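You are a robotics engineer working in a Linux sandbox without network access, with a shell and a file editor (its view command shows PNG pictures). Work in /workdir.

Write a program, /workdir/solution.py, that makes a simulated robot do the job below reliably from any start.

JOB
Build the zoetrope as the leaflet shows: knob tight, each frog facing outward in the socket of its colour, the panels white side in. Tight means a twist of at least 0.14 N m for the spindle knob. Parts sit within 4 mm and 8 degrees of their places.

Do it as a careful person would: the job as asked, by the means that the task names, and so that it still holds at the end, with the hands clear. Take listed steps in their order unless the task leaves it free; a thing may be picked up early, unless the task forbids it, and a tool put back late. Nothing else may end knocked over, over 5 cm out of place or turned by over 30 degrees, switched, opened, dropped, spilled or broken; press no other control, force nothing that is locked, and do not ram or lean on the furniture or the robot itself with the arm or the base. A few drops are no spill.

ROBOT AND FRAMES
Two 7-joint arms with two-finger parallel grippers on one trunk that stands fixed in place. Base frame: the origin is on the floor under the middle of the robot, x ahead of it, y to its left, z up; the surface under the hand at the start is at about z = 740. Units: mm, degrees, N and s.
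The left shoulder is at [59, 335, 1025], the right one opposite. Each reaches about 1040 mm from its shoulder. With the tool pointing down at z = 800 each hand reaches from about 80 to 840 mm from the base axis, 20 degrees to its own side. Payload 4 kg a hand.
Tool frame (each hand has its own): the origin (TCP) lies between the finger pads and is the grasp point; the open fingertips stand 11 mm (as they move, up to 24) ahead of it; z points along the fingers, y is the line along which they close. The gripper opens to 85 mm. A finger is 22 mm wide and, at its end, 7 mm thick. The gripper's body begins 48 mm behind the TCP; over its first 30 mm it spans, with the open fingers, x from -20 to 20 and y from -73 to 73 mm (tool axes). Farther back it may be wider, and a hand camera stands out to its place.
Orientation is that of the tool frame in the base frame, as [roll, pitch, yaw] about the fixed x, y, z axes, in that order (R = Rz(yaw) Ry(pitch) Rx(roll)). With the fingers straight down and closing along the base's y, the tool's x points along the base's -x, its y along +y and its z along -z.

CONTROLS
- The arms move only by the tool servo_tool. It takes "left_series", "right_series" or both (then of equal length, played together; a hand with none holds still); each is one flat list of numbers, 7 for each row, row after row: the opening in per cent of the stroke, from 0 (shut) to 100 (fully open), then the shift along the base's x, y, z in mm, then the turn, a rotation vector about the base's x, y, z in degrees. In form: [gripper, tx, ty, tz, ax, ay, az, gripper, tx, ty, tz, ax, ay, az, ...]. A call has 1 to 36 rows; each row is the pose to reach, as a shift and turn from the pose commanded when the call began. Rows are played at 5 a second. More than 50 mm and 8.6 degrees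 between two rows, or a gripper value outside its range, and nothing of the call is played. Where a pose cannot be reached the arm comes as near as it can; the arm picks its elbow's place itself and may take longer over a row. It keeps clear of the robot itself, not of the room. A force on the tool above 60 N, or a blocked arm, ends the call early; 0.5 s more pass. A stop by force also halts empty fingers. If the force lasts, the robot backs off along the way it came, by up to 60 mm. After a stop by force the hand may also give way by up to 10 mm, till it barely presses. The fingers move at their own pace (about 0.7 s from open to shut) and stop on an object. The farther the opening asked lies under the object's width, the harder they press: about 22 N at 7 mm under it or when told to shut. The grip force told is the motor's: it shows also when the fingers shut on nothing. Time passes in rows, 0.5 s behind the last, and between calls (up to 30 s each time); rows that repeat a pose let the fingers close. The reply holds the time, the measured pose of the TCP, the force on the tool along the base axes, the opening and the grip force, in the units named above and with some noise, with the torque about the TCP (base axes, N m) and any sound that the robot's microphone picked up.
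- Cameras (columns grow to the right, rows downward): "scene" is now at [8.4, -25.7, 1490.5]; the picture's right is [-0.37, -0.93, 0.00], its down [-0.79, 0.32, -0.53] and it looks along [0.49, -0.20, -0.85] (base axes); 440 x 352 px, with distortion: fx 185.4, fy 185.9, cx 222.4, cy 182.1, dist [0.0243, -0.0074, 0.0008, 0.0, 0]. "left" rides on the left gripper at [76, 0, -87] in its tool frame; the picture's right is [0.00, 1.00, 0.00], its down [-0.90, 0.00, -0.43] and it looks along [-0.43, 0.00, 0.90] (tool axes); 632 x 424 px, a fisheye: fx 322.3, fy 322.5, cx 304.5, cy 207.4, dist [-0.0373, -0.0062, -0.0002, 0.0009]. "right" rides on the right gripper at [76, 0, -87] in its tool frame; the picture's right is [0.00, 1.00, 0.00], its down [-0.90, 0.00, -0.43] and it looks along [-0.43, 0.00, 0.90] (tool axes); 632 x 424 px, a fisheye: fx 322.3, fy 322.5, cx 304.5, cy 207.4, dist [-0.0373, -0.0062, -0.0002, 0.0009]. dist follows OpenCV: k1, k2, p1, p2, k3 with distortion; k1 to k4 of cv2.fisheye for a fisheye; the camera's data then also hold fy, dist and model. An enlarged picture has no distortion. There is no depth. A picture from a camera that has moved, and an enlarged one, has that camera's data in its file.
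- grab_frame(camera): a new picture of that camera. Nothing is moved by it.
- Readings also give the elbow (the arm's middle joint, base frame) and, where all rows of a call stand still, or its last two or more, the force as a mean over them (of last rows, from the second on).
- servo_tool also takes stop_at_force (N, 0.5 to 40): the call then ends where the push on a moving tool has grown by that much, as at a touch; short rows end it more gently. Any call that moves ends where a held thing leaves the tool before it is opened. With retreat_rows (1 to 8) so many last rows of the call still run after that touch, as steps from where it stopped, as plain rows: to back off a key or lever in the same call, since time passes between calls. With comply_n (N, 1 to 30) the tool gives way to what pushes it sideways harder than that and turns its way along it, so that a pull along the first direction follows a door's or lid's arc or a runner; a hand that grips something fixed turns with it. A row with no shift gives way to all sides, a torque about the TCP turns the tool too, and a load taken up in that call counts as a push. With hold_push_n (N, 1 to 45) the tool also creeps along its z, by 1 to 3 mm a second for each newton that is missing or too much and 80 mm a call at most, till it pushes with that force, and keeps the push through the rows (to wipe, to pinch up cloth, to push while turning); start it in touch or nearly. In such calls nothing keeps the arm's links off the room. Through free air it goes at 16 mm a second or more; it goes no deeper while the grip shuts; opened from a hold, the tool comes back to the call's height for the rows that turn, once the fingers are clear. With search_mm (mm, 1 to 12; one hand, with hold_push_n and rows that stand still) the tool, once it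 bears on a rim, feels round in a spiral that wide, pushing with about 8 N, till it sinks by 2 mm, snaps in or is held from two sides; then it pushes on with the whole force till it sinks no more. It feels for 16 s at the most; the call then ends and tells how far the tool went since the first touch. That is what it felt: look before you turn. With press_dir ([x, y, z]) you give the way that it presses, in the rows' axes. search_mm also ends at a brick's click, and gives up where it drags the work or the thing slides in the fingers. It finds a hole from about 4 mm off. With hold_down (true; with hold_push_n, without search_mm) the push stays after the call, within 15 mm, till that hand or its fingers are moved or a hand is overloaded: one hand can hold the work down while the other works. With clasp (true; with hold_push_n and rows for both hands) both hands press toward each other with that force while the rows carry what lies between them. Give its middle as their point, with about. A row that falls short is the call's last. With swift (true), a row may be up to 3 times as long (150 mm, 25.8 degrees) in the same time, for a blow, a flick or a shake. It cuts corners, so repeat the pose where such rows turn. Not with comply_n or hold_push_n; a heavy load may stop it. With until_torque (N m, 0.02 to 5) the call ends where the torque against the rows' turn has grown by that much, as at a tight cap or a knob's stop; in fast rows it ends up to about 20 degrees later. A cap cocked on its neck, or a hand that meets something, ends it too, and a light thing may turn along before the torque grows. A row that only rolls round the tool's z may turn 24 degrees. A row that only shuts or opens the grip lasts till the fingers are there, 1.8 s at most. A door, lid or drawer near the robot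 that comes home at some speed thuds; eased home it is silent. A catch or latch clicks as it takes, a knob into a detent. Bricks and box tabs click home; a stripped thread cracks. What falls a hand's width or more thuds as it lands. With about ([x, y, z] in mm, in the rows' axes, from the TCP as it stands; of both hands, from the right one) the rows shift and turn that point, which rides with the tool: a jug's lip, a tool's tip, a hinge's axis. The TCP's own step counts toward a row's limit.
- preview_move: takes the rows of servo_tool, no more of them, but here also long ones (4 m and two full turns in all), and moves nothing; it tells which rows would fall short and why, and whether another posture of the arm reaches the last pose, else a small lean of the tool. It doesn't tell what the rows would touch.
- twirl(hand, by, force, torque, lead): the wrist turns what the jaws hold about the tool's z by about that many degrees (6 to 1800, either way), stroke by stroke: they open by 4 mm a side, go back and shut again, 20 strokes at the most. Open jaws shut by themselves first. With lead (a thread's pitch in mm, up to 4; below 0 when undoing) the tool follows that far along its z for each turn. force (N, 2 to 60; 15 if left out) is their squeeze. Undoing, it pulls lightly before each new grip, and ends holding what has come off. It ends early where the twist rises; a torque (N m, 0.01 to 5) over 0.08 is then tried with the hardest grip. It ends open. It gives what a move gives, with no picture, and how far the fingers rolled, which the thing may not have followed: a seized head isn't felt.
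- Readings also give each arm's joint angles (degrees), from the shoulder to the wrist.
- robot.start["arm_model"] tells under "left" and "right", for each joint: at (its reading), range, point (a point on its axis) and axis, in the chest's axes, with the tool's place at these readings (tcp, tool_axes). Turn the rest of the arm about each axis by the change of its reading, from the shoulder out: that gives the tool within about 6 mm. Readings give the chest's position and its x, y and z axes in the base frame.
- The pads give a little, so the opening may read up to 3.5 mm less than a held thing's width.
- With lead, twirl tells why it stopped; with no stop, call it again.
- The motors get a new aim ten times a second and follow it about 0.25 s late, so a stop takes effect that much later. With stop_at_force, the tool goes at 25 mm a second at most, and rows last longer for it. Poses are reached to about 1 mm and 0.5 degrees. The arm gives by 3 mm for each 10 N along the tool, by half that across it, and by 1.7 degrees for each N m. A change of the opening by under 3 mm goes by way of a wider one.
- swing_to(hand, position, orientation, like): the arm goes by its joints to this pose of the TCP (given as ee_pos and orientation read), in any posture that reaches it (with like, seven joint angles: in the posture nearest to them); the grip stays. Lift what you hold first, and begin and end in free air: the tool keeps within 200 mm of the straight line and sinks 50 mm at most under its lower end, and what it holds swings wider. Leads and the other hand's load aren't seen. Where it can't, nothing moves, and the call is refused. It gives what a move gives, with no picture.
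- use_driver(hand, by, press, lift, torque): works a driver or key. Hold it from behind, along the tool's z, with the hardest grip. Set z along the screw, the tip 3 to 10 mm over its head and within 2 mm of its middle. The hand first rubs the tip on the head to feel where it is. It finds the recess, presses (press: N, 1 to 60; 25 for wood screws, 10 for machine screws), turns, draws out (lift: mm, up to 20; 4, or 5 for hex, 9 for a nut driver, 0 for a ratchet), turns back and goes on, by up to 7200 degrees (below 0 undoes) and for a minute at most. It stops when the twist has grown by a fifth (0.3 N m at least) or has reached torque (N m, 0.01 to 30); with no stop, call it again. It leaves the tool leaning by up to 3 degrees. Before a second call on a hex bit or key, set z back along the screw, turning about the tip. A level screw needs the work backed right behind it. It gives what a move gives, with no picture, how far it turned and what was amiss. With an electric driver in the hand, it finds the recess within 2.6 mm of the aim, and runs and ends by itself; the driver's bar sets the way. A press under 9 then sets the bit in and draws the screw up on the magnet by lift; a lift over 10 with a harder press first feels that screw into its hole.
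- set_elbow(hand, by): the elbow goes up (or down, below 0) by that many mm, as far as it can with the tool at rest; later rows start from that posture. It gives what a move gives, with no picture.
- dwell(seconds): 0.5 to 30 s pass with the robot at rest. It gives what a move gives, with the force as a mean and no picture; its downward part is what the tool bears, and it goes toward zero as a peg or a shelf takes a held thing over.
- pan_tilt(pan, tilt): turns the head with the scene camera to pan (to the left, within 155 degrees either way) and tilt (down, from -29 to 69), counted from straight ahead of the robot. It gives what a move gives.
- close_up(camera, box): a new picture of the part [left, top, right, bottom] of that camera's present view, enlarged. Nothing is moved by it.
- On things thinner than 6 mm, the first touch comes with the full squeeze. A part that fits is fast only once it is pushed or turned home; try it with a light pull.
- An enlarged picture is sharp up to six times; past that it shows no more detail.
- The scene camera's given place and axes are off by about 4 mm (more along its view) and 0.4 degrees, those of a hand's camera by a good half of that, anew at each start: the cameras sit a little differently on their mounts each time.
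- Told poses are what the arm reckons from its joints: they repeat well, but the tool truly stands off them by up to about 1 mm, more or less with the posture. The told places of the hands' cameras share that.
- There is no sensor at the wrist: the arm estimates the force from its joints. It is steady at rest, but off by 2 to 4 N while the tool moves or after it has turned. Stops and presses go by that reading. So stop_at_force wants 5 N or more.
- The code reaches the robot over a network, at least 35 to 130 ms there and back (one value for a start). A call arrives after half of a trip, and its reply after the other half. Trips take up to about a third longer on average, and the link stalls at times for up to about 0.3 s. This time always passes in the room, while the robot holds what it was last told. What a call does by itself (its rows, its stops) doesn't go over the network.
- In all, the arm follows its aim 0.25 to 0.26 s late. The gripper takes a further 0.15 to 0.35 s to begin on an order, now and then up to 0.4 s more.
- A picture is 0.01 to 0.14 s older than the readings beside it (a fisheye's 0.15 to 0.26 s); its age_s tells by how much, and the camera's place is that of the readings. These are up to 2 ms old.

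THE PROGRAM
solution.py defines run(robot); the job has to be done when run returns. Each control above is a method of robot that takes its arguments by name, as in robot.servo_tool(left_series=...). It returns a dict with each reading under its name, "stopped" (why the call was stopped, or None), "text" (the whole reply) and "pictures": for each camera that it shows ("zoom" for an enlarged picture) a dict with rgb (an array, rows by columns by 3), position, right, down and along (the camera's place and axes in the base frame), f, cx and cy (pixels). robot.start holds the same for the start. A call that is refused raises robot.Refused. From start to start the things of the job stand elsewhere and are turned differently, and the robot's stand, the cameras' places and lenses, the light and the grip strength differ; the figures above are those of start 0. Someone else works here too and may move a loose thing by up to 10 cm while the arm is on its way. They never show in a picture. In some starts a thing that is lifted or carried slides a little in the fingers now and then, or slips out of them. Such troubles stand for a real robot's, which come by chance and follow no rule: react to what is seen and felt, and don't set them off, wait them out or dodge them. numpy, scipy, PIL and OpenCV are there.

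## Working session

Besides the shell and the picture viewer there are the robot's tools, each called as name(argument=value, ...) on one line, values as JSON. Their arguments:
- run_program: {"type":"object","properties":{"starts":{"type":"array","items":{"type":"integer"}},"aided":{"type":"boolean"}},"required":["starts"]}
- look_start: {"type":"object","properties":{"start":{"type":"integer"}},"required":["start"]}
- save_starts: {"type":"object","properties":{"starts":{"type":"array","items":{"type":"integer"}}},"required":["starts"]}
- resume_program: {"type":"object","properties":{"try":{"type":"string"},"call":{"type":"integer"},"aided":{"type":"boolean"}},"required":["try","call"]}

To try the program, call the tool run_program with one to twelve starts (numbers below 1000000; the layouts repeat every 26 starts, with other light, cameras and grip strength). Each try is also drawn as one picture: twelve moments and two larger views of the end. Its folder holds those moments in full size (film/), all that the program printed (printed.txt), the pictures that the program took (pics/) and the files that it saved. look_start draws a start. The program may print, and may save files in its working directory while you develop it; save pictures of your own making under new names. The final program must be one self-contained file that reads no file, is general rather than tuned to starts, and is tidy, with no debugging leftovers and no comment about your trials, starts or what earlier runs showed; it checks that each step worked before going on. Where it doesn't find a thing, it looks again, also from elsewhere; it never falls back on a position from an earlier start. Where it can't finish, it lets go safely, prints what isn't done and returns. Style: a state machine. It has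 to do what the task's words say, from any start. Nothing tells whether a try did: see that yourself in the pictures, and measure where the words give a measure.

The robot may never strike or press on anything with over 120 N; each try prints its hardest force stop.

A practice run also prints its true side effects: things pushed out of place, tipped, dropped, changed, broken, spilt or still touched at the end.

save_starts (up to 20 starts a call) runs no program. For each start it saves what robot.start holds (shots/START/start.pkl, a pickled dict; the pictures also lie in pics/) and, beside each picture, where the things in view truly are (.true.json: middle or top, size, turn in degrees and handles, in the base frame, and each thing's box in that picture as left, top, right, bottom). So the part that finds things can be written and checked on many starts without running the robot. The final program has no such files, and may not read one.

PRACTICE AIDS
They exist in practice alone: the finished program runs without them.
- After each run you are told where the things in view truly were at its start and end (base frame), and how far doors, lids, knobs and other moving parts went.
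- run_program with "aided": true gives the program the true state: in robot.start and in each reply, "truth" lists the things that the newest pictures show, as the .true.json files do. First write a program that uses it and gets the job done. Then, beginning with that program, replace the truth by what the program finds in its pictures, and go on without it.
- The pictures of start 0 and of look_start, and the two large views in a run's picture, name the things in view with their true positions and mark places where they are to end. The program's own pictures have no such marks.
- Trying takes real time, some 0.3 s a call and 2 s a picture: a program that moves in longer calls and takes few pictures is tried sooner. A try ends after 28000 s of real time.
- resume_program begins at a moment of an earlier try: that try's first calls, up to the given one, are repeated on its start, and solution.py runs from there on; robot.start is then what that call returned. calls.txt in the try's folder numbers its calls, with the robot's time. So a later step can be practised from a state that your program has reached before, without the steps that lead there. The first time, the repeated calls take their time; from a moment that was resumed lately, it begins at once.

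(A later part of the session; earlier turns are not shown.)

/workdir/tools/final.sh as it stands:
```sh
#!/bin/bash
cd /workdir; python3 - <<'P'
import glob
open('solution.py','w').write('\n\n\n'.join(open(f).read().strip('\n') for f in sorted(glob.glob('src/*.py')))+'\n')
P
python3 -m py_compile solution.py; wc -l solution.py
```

```bash
cd /workdir; grep -E '^==|SURVEYED|!!|Trace' runs/040_start194/trace.txt | cut -c1-330; tools/final.sh; awk 'length>120' solution.py; diff backup/solution_039.py solution.py
```

```text
== 0 PREPARE  right t0 w1  
== 1 SURVEY  right t22.4 w25  
SURVEYED 0 leaflet[759.7 -112.7 740.0] y-7.2 t0.0 foot[584.9 -85.3 741.4] y0.0 t0.0 rack[554.9 309.2 740.0] y0.0 t0.0 platter's board[537.6 -395.8 740.0] y-2.4 t0.0 platter[522.1 -423.7 751.0] y-30.0 t0.0 9
!! survey: injected
== 2 RECOVER  right t57.3 w90  
== 3 CHOOSE  right t74.0 w100  
== 4 PREPARE  right t74.0 w100  
== 5 SURVEY  right t80.3 w114  
SURVEYED 1 leaflet[759.5 -110.6 740.0] y-7.4 t0.0 foot[584.9 -85.0 741.0] y0.0 t0.0 rack[555.0 309.3 740.0] y-0.2 t0.0 platter's board[537.6 -395.4 740.0] y-2.4 t0.0 platter[523.0 -422.4 751.0] y-31.5 t0.0 9
!! survey: injected
== 6 RECOVER  right t112.8 w174  
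== 7 CHOOSE  right t127.3 w180  
== 8 PREPARE  right t127.3 w180  
== 9 SURVEY  right t133.7 w193  
SURVEYED 2 leaflet[760.8 -109.9 740.0] y-7.2 t0.0 foot[585.2 -85.2 739.4] y0.0 t0.0 rack[555.3 309.3 740.0] y-0.2 t0.0 platter's board[537.4 -396.1 740.0] y-2.4 t0.0 platter[523.7 -423.8 751.0] y-31.5 t0.0 9
!! Not done: platter, knob, red frog, orange frog, yellow frog, green frog, teal frog, blue frog, purple frog, pink frog, panel 1, panel 2, panel 3, panel 4, panel 5, panel 6, panel 7, panel 8.
2959 solution.py
399a400
> AFLOAT = (0, 0, 0, 30, 30, 0)
1735a1737
>         """Finds a thing with the head camera, to which the table may seem a little higher or lower than it is."""
1737c1739
<         if merit < 0.25:
---
>         if merit < 0.25 and fit_pose([view], thing.edges, pose, (8, 5, 3, 1.5), AFLOAT).merit < 0.3:
2319,2321c2321,2324
< TIGHT = 0.14        # N m that the knob must take.
< PATIENCE = 12       # Setbacks after which a part is given up.
< SLACK = 4.0         # A part that bears on something within so much of its seat's bottom is taken to be in.
---
> TIGHT = 0.14                # N m that the knob must take.
> PATIENCE = 12               # Setbacks after which a part is given up.
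> SLACK = 4.0                 # A part that bears on something within so much of its seat's bottom is taken to be in.
> PANS = (-12, -5, -19, -12)  # Where the head turns for each attempt to survey the table.
2510c2513
<         self.rig.call("pan_tilt", pan=-12, tilt=57)
---
>         self.rig.call("pan_tilt", pan=PANS[self.setbacks], tilt=57)
2559c2562
<             return State.PREPARE if self.setbacks < 3 else State.FINISH
---
>             return State.PREPARE if self.setbacks < len(PANS) else State.FINISH
```

```bash
cd /workdir; cp solution.py backup/solution_041.py; cp -r src backup/src_041; md5sum solution.py; grep -n -E "_log|pickle|open\(|truth|_Trace|import " solution.py
```

```text
ae90689858d970a31f58943e73a655a1  solution.py
9:import contextlib
10:import copy
11:import functools
12:import itertools
13:from collections import namedtuple
14:from enum import Enum, auto
16:import cv2
17:import numpy as np
18:from scipy.spatial.transform import Rotation
```

run_program(starts=[184,185,186,187,188,189])

```text
start 184: the program ran to its end; ended at 1320 s after 699 calls; force stops 0; side effects: none; picture: runs/041_start184/film.png
truly, at the start (base frame, mm): zoetrope foot middle [436.0, -139.0, 781.0], turned -178.0 degrees; zoetrope platter middle [462.0, -534.0, 771.0], turned -1.0 degrees; hopping frog middle [531.0, 8.0, 761.0], turned 48.0 degrees; drum panel middle [272.0, 260.0, 801.0], turned -90.0 degrees; hopping frog middle [227.0, 127.0, 767.0], turned 59.0 degrees; drum panel middle [310.0, 260.0, 801.0], turned -90.0 degrees; hopping frog middle [634.0, 198.0, 773.0], turned -116.0 degrees; drum panel middle [348.0, 260.0, 801.0], turned -90.0 degrees; hopping frog middle [412.0, 46.0, 788.0], turned -138.0 degrees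; drum panel middle [386.0, 260.0, 801.0], turned -90.0 degrees; hopping frog middle [380.0, 354.0, 779.0], turned 1.0 degrees; drum panel middle [424.0, 260.0, 801.0], turned -90.0 degrees; hopping frog middle [390.0, 176.0, 787.0], turned -86.0 degrees; drum panel middle [462.0, 260.0, 801.0], turned -90.0 degrees; hopping frog middle [546.0, 90.0, 781.0], turned -147.0 degrees; drum panel middle [500.0, 260.0, 801.0], turned -90.0 degrees
truly, at the end (base frame, mm): zoetrope foot middle [435.0, -140.0, 781.0], turned -179.0 degrees; zoetrope platter middle [436.0, -139.0, 792.0], turned 47.0 degrees; hopping frog middle [484.0, -184.0, 799.0], turned 48.0 degrees; drum panel middle [507.0, -61.0, 828.0], turned 137.0 degrees; hopping frog middle [502.0, -137.0, 805.0], turned 93.0 degrees; drum panel middle [542.0, -135.0, 828.0], turned 92.0 degrees; hopping frog middle [481.0, -90.0, 811.0], turned 137.0 degrees; drum panel middle [514.0, -211.0, 828.0], turned 47.0 degrees; hopping frog middle [433.0, -73.0, 815.0], turned -178.0 degrees; drum panel middle [440.0, -247.0, 828.0], turned 2.0 degrees; hopping frog middle [387.0, -95.0, 817.0], turned -133.0 degrees; drum panel middle [364.0, -217.0, 828.0], turned -43.0 degrees; hopping frog middle [370.0, -142.0, 814.0], turned -88.0 degrees; drum panel middle [330.0, -143.0, 828.0], turned -88.0 degrees; hopping frog middle [392.0, -187.0, 808.0], turned -43.0 degrees; drum panel middle [358.0, -67.0, 828.0], turned -133.0 degrees
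The zoetrope is built.

start 185: the program ran to its end; ended at 1478 s after 739 calls; force stops 0; side effects: none; picture: runs/041_start185/film.png
truly, at the start (base frame, mm): zoetrope foot middle [578.0, -166.0, 781.0], turned 17.0 degrees; zoetrope platter middle [629.0, -551.0, 771.0], turned -99.0 degrees; hopping frog middle [540.0, -5.0, 761.0], turned -4.0 degrees; drum panel middle [422.0, 260.0, 801.0], turned -90.0 degrees; hopping frog middle [736.0, 326.0, 767.0], turned 162.0 degrees; drum panel middle [460.0, 260.0, 801.0], turned -90.0 degrees; hopping frog middle [496.0, 334.0, 773.0], turned 120.0 degrees; drum panel middle [498.0, 260.0, 801.0], turned -90.0 degrees; hopping frog middle [622.0, 132.0, 788.0], turned 80.0 degrees; drum panel middle [536.0, 260.0, 801.0], turned -90.0 degrees; hopping frog middle [727.0, 220.0, 779.0], turned 122.0 degrees; drum panel middle [574.0, 260.0, 801.0], turned -90.0 degrees; hopping frog middle [369.0, 212.0, 776.0], turned -121.0 degrees; drum panel middle [612.0, 260.0, 801.0], turned -90.0 degrees; hopping frog middle [495.0, 67.0, 781.0], turned -153.0 degrees; drum panel middle [650.0, 260.0, 801.0], turned -90.0 degrees
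truly, at the end (base frame, mm): zoetrope foot middle [578.0, -166.0, 781.0], turned 17.0 degrees; zoetrope platter middle [577.0, -166.0, 792.0], turned 175.0 degrees; hopping frog middle [583.0, -101.0, 799.0], turned 175.0 degrees; drum panel middle [646.0, -248.0, 828.0], turned 40.0 degrees; hopping frog middle [534.0, -115.0, 805.0], turned -140.0 degrees; drum panel middle [509.0, -86.0, 828.0], turned -140.0 degrees; hopping frog middle [511.0, -161.0, 811.0], turned -94.0 degrees; drum panel middle [683.0, -175.0, 828.0], turned 85.0 degrees; hopping frog middle [527.0, -209.0, 815.0], turned -50.0 degrees; drum panel middle [658.0, -98.0, 828.0], turned 130.0 degrees; hopping frog middle [572.0, -232.0, 817.0], turned -6.0 degrees; drum panel middle [472.0, -158.0, 828.0], turned -95.0 degrees; hopping frog middle [620.0, -216.0, 814.0], turned 40.0 degrees; drum panel middle [496.0, -235.0, 828.0], turned -50.0 degrees; hopping frog middle [642.0, -172.0, 808.0], turned 86.0 degrees; drum panel middle [568.0, -272.0, 828.0], turned -5.0 degrees
locate: the yellow frog is not where it was
The zoetrope is built.

start 186: the program ran to its end; ended at 1453 s after 747 calls; force stops 0; side effects: none; picture: runs/041_start186/film.png
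truly, at the start (base frame, mm): zoetrope foot middle [576.0, -28.0, 781.0], turned 98.0 degrees; zoetrope platter middle [592.0, -386.0, 771.0], turned 87.0 degrees; hopping frog middle [783.0, 363.0, 761.0], turned 27.0 degrees; drum panel middle [422.0, 360.0, 801.0], turned -90.0 degrees; hopping frog middle [571.0, 458.0, 767.0], turned -65.0 degrees; drum panel middle [460.0, 360.0, 801.0], turned -90.0 degrees; hopping frog middle [427.0, 5.0, 773.0], turned -10.0 degrees; drum panel middle [498.0, 360.0, 801.0], turned -90.0 degrees; hopping frog middle [561.0, 275.0, 788.0], turned 177.0 degrees; drum panel middle [536.0, 360.0, 801.0], turned -90.0 degrees; hopping frog middle [426.0, -133.0, 779.0], turned 131.0 degrees; drum panel middle [574.0, 360.0, 801.0], turned -90.0 degrees; hopping frog middle [385.0, 333.0, 776.0], turned 79.0 degrees; drum panel middle [612.0, 360.0, 801.0], turned -90.0 degrees; hopping frog middle [369.0, 124.0, 770.0], turned -161.0 degrees; drum panel middle [650.0, 360.0, 801.0], turned -90.0 degrees
truly, at the end (base frame, mm): zoetrope foot middle [575.0, -28.0, 781.0], turned 98.0 degrees; zoetrope platter middle [576.0, -28.0, 792.0], turned -1.0 degrees; hopping frog middle [575.0, -94.0, 799.0], turned -1.0 degrees; drum panel middle [574.0, -135.0, 828.0], turned -1.0 degrees; hopping frog middle [622.0, -76.0, 805.0], turned 44.0 degrees; drum panel middle [500.0, -102.0, 828.0], turned -46.0 degrees; hopping frog middle [642.0, -29.0, 811.0], turned 89.0 degrees; drum panel middle [470.0, -27.0, 828.0], turned -90.0 degrees; hopping frog middle [623.0, 18.0, 815.0], turned 134.0 degrees; drum panel middle [650.0, -104.0, 828.0], turned 44.0 degrees; hopping frog middle [576.0, 38.0, 817.0], turned 179.0 degrees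; drum panel middle [651.0, 46.0, 828.0], turned 134.0 degrees; hopping frog middle [530.0, 19.0, 814.0], turned -136.0 degrees; drum panel middle [577.0, 78.0, 828.0], turned 179.0 degrees; hopping frog middle [511.0, -27.0, 808.0], turned -91.0 degrees; drum panel middle [502.0, 48.0, 828.0], turned -135.0 degrees
release: the panel 1 is not seen in its seat
The zoetrope is built.

start 187: the program ran to its end; ended at 1610 s after 770 calls; force stops 0; side effects: none; picture: runs/041_start187/film.png
truly, at the start (base frame, mm): zoetrope foot middle [505.0, -233.0, 781.0], turned -85.0 degrees; zoetrope platter middle [554.0, -658.0, 771.0], turned -20.0 degrees; hopping frog middle [548.0, -121.0, 757.0], turned -64.0 degrees; drum panel middle [322.0, 160.0, 801.0], turned -90.0 degrees; hopping frog middle [395.0, 238.0, 767.0], turned 40.0 degrees; drum panel middle [360.0, 160.0, 801.0], turned -90.0 degrees; hopping frog middle [646.0, 19.0, 773.0], turned -76.0 degrees; drum panel middle [398.0, 160.0, 801.0], turned -90.0 degrees; hopping frog middle [276.0, -179.0, 777.0], turned -72.0 degrees; drum panel middle [436.0, 160.0, 801.0], turned -90.0 degrees; hopping frog middle [285.0, 64.0, 779.0], turned -85.0 degrees; drum panel middle [474.0, 160.0, 801.0], turned -90.0 degrees; hopping frog middle [306.0, 251.0, 776.0], turned 111.0 degrees; drum panel middle [512.0, 160.0, 801.0], turned -90.0 degrees; hopping frog middle [356.0, -344.0, 770.0], turned 120.0 degrees; drum panel middle [550.0, 160.0, 801.0], turned -90.0 degrees
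truly, at the end (base frame, mm): zoetrope foot middle [505.0, -233.0, 781.0], turned -85.0 degrees; zoetrope platter middle [506.0, -233.0, 792.0], turned -61.0 degrees; hopping frog middle [448.0, -264.0, 799.0], turned -61.0 degrees; drum panel middle [535.0, -131.0, 828.0], turned 164.0 degrees; hopping frog middle [487.0, -297.0, 805.0], turned -16.0 degrees; drum panel middle [598.0, -182.0, 828.0], turned 119.0 degrees; hopping frog middle [538.0, -291.0, 811.0], turned 29.0 degrees; drum panel middle [608.0, -262.0, 828.0], turned 74.0 degrees; hopping frog middle [569.0, -251.0, 815.0], turned 73.0 degrees; drum panel middle [557.0, -325.0, 828.0], turned 29.0 degrees; hopping frog middle [563.0, -201.0, 817.0], turned 120.0 degrees; drum panel middle [413.0, -284.0, 828.0], turned -61.0 degrees; hopping frog middle [524.0, -170.0, 814.0], turned 165.0 degrees; drum panel middle [476.0, -334.0, 828.0], turned -16.0 degrees; hopping frog middle [474.0, -176.0, 808.0], turned -151.0 degrees; drum panel middle [404.0, -203.0, 828.0], turned -106.0 degrees
locate: the blue frog is not where it was
release: the panel 6 is not seen in its seat
The zoetrope is built.

start 188: the program ran to its end; ended at 1351 s after 697 calls; force stops 0; side effects: none; picture: runs/041_start188/film.png
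truly, at the start (base frame, mm): zoetrope foot middle [514.0, -35.0, 781.0], turned 150.0 degrees; zoetrope platter middle [592.0, -419.0, 771.0], turned 161.0 degrees; hopping frog middle [430.0, 177.0, 772.0], turned -47.0 degrees; drum panel middle [372.0, 360.0, 801.0], turned -90.0 degrees; hopping frog middle [650.0, 185.0, 778.0], turned -65.0 degrees; drum panel middle [410.0, 360.0, 801.0], turned -90.0 degrees; hopping frog middle [446.0, 125.0, 773.0], turned 88.0 degrees; drum panel middle [448.0, 360.0, 801.0], turned -90.0 degrees; hopping frog middle [325.0, 440.0, 777.0], turned 114.0 degrees; drum panel middle [486.0, 360.0, 801.0], turned -90.0 degrees; hopping frog middle [731.0, 312.0, 779.0], turned 40.0 degrees; drum panel middle [524.0, 360.0, 801.0], turned -90.0 degrees; hopping frog middle [506.0, 253.0, 787.0], turned -158.0 degrees; drum panel middle [562.0, 360.0, 801.0], turned -90.0 degrees; hopping frog middle [336.0, 30.0, 770.0], turned 37.0 degrees; drum panel middle [600.0, 360.0, 801.0], turned -90.0 degrees
truly, at the end (base frame, mm): zoetrope foot middle [514.0, -35.0, 781.0], turned 150.0 degrees; zoetrope platter middle [513.0, -35.0, 792.0], turned 163.0 degrees; hopping frog middle [533.0, 28.0, 799.0], turned 163.0 degrees; drum panel middle [614.0, -67.0, 828.0], turned 73.0 degrees; hopping frog middle [482.0, 24.0, 805.0], turned -152.0 degrees; drum panel middle [562.0, -129.0, 828.0], turned 28.0 degrees; hopping frog middle [450.0, -15.0, 811.0], turned -107.0 degrees; drum panel middle [607.0, 14.0, 828.0], turned 118.0 degrees; hopping frog middle [455.0, -66.0, 815.0], turned -62.0 degrees; drum panel middle [418.0, -85.0, 828.0], turned -62.0 degrees; hopping frog middle [494.0, -98.0, 817.0], turned -17.0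 degrees; drum panel middle [545.0, 66.0, 828.0], turned 163.0 degrees; hopping frog middle [544.0, -93.0, 814.0], turned 28.0 degrees; drum panel middle [464.0, 59.0, 828.0], turned -152.0 degrees; hopping frog middle [575.0, -55.0, 808.0], turned 73.0 degrees; drum panel middle [411.0, -3.0, 828.0], turned -107.0 degrees
carry: the left arm stopped in row 24 (left hand): the held thing left the tool; the commanded pose is now the measured one
The zoetrope is built.

start 189: the program ran to its end; ended at 1841 s after 891 calls; force stops 0; side effects: none; picture: runs/041_start189/film.png
truly, at the start (base frame, mm): zoetrope foot middle [462.0, -122.0, 781.0], turned -93.0 degrees; zoetrope platter middle [371.0, -534.0, 771.0], turned 24.0 degrees; hopping frog middle [633.0, 129.0, 761.0], turned -109.0 degrees; drum panel middle [272.0, 248.0, 801.0], turned -88.0 degrees; hopping frog middle [450.0, 47.0, 778.0], turned 12.0 degrees; drum panel middle [309.0, 250.0, 801.0], turned -88.0 degrees; hopping frog middle [507.0, 21.0, 773.0], turned -120.0 degrees; drum panel middle [347.0, 251.0, 801.0], turned -88.0 degrees; hopping frog middle [240.0, 95.0, 777.0], turned 70.0 degrees; drum panel middle [385.0, 252.0, 801.0], turned -88.0 degrees; hopping frog middle [623.0, 302.0, 779.0], turned 171.0 degrees; drum panel middle [423.0, 254.0, 801.0], turned -88.0 degrees; hopping frog middle [296.0, -56.0, 776.0], turned 104.0 degrees; drum panel middle [461.0, 255.0, 801.0], turned -88.0 degrees; hopping frog middle [239.0, -86.0, 770.0], turned -142.0 degrees; drum panel middle [499.0, 256.0, 801.0], turned -88.0 degrees
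truly, at the end (base frame, mm): zoetrope foot middle [462.0, -122.0, 781.0], turned -93.0 degrees; zoetrope platter middle [462.0, -122.0, 792.0], turned 22.0 degrees; hopping frog middle [487.0, -183.0, 799.0], turned 22.0 degrees; drum panel middle [503.0, -23.0, 828.0], turned 157.0 degrees; hopping frog middle [524.0, -147.0, 805.0], turned 68.0 degrees; drum panel middle [560.0, -81.0, 828.0], turned 113.0 degrees; hopping frog middle [524.0, -97.0, 811.0], turned 113.0 degrees; drum panel middle [560.0, -162.0, 828.0], turned 67.0 degrees; hopping frog middle [487.0, -61.0, 815.0], turned 158.0 degrees; drum panel middle [421.0, -220.0, 828.0], turned -22.0 degrees; hopping frog middle [437.0, -61.0, 817.0], turned -157.0 degrees; drum panel middle [421.0, -24.0, 828.0], turned -158.0 degrees; hopping frog middle [402.0, -97.0, 814.0], turned -112.0 degrees; drum panel middle [364.0, -81.0, 828.0], turned -113.0 degrees; hopping frog middle [402.0, -147.0, 808.0], turned -67.0 degrees; drum panel middle [502.0, -220.0, 828.0], turned 23.0 degrees
carry: the left arm stopped in row 8 (left hand): the held thing left the tool; the commanded pose is now the measured one
take_over: the panel 7 is not where it was
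take_over: the panel 7 is not where it was
set_aside: the right arm stopped in row 29 (right hand): the held thing left the tool; the commanded pose is now the measured one
offer: the panel 7 is no longer in the hand
offer: the right arm stopped in row 20 (right hand): the held thing left the tool; the commanded pose is now the measured one
The zoetrope is built.
```

```bash
cd /workdir; md5sum solution.py backup/solution_041.py; cat /tmp/m.py; ls -d */ | head -30
```

```text
ae90689858d970a31f58943e73a655a1  solution.py
ae90689858d970a31f58943e73a655a1  backup/solution_041.py
from lib import *
ims=[];lb=[]
for s in [194,202,173,177,181,182]:
    Z=sorted(glob.glob('/workdir/runs/039_start%d/pics/*zoom.png'%s),key=lambda f:int(os.path.basename(f).split('_')[0]))
    H=[f for f in Z[-14:] if 1075<json.load(open(f[:-4]+'.json'))['position'][2]<1092]
    print(s,[(os.path.basename(f)[:-9],round(json.load(open(f[:-4]+'.json'))['position'][2])) for f in Z[-10:]])
    for f in H[-2:]: ims.append(np.array(Image.open(f).convert('RGB')));lb.append('%d %s'%(s,os.path.basename(f)))
sheet('a',ims,4,.75,lb)
__pycache__/
backup/
pics/
runs/
shots/
src/
start0/
tools/
```

```bash
cd /workdir/tools; sed -e 's/\[194,202,173,177,181,182\]/[184,185,186,187,188,189]/' -e 's/039_start/041_start/' -e 's/1075</1079</' /tmp/m.py > /tmp/m2.py; PYTHONPATH=$PYTHONPATH:. timeout 60 python3 /tmp/m2.py; for s in 184 185 186 187 188 189; do echo "== $s"; cat /workdir/runs/041_start$s/printed.txt | tail -15; done
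```

```text
184 [('721', 1041), ('723', 999), ('724', 999), ('732', 1018), ('733', 1018), ('736', 1082), ('738', 1083), ('742', 1069), ('744', 1070), ('745', 1070)]
185 [('750', 1036), ('755', 947), ('765', 1001), ('766', 1001), ('768', 960), ('769', 960), ('778', 974), ('779', 973), ('784', 1082), ('786', 1084)]
186 [('771', 1064), ('772', 1064), ('776', 1084), ('778', 1083), ('783', 1064), ('785', 1064), ('786', 1064), ('790', 1069), ('792', 1068), ('793', 1068)]
187 [('798', 1018), ('799', 1018), ('804', 1065), ('806', 1065), ('807', 1065), ('811', 1082), ('814', 1082), ('818', 1070), ('820', 1070), ('821', 1070)]
188 [('710', 1036), ('714', 949), ('722', 1000), ('723', 1000), ('725', 959), ('726', 959), ('734', 973), ('735', 973), ('739', 1082), ('741', 1082)]
189 [('912', 999), ('921', 1008), ('922', 1008), ('930', 1018), ('931', 1017), ('934', 1083), ('936', 1083), ('939', 1069), ('941', 1069), ('942', 1069)]
== 184
The zoetrope is built.
== 185
locate: the yellow frog is not where it was
The zoetrope is built.
== 186
release: the panel 1 is not seen in its seat
The zoetrope is built.
== 187
locate: the blue frog is not where it was
release: the panel 6 is not seen in its seat
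The zoetrope is built.
== 188
carry: the left arm stopped in row 24 (left hand): the held thing left the tool; the commanded pose is now the measured one
The zoetrope is built.
== 189
carry: the left arm stopped in row 8 (left hand): the held thing left the tool; the commanded pose is now the measured one
take_over: the panel 7 is not where it was
take_over: the panel 7 is not where it was
set_aside: the right arm stopped in row 29 (right hand): the held thing left the tool; the commanded pose is now the measured one
offer: the panel 7 is no longer in the hand
offer: the right arm stopped in row 20 (right hand): the held thing left the tool; the commanded pose is now the measured one
The zoetrope is built.
```

View /workdir/pics/a.png

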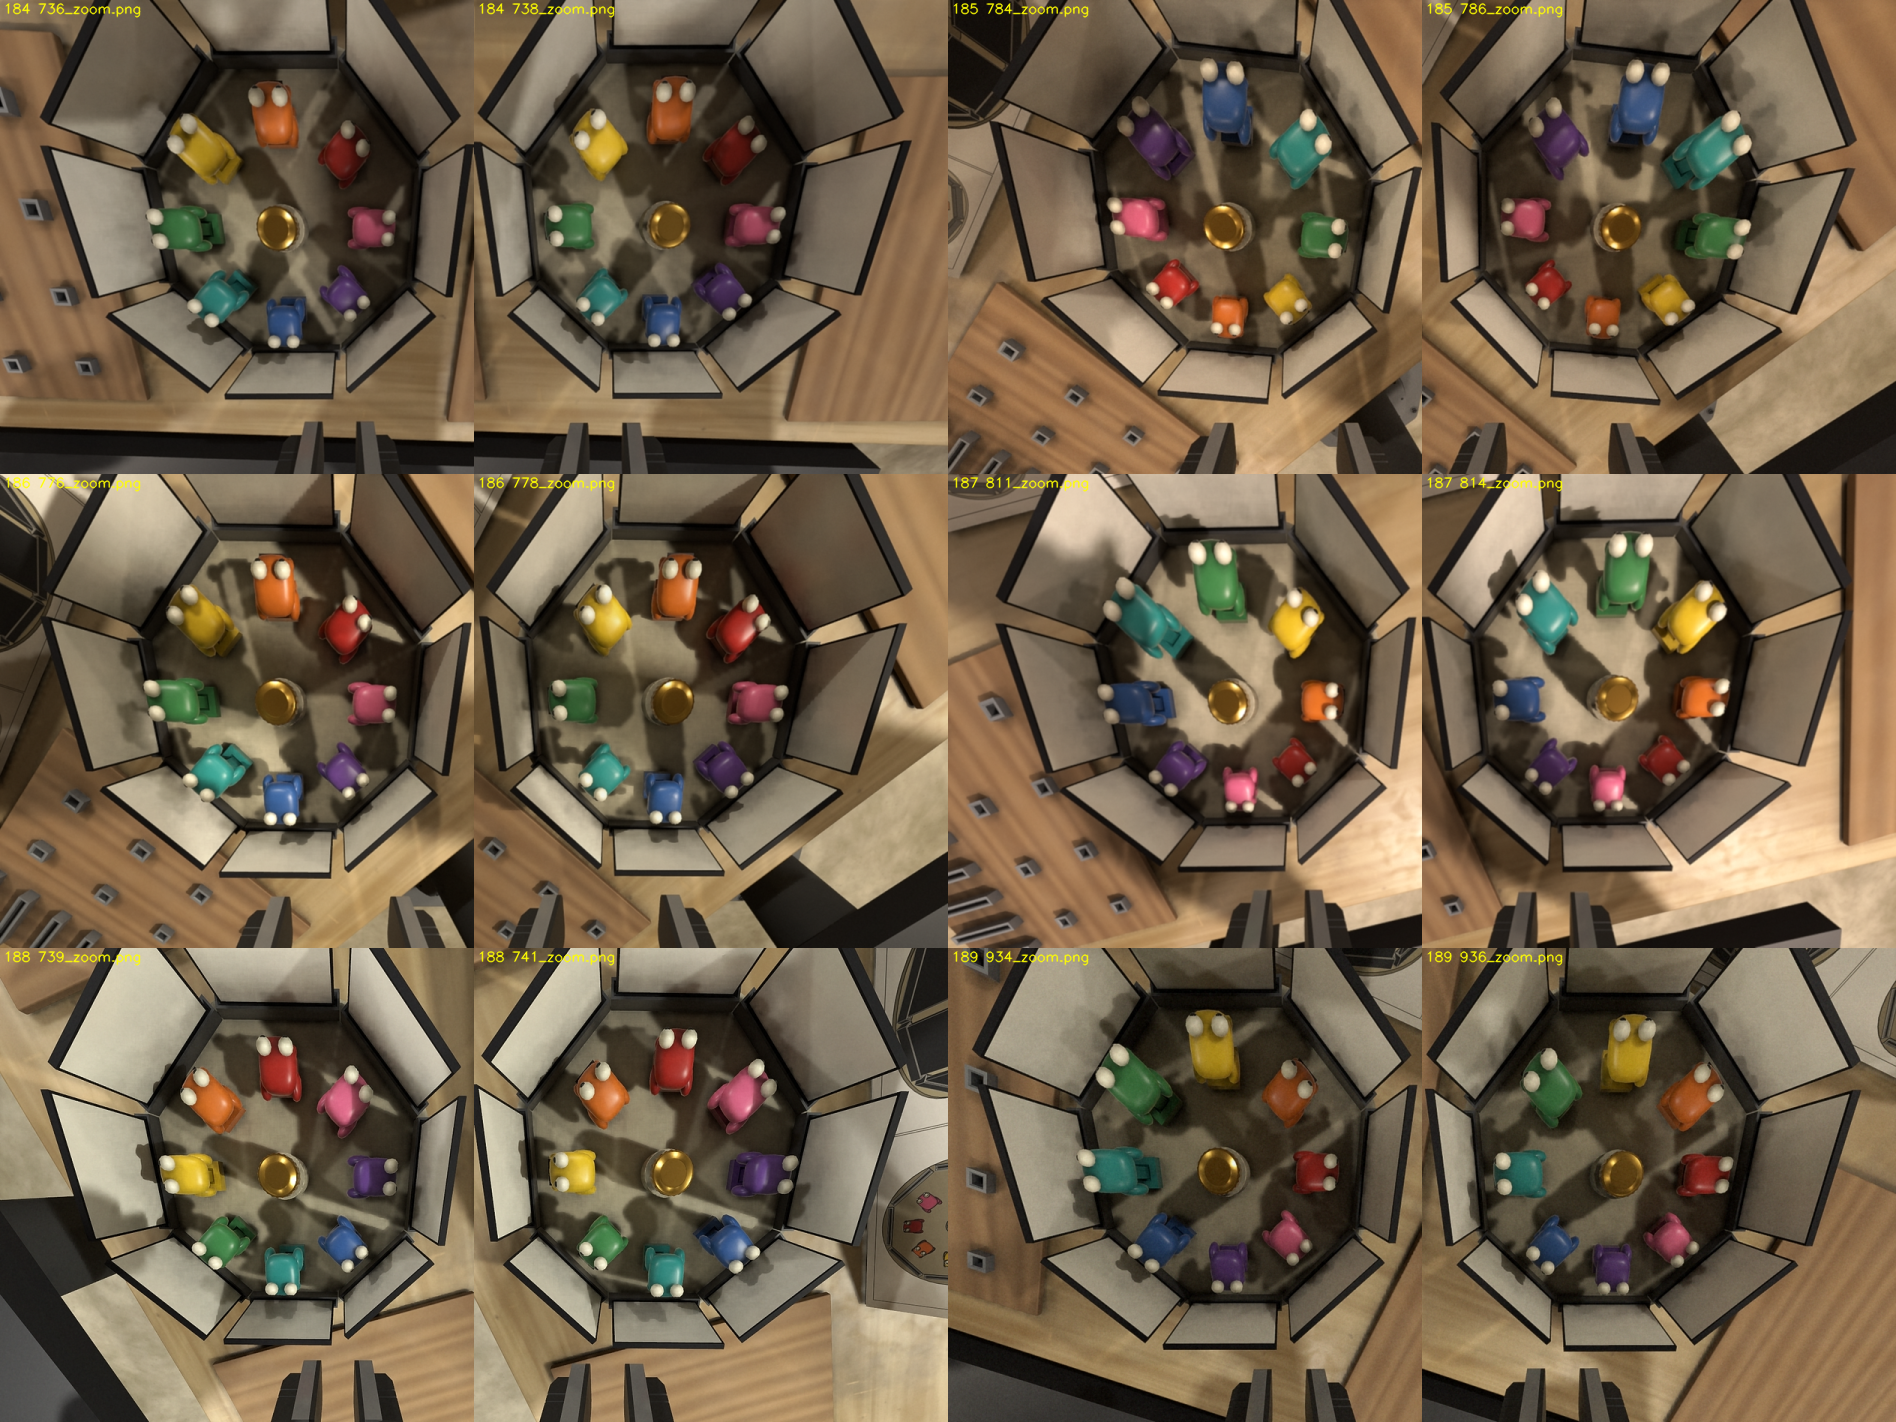

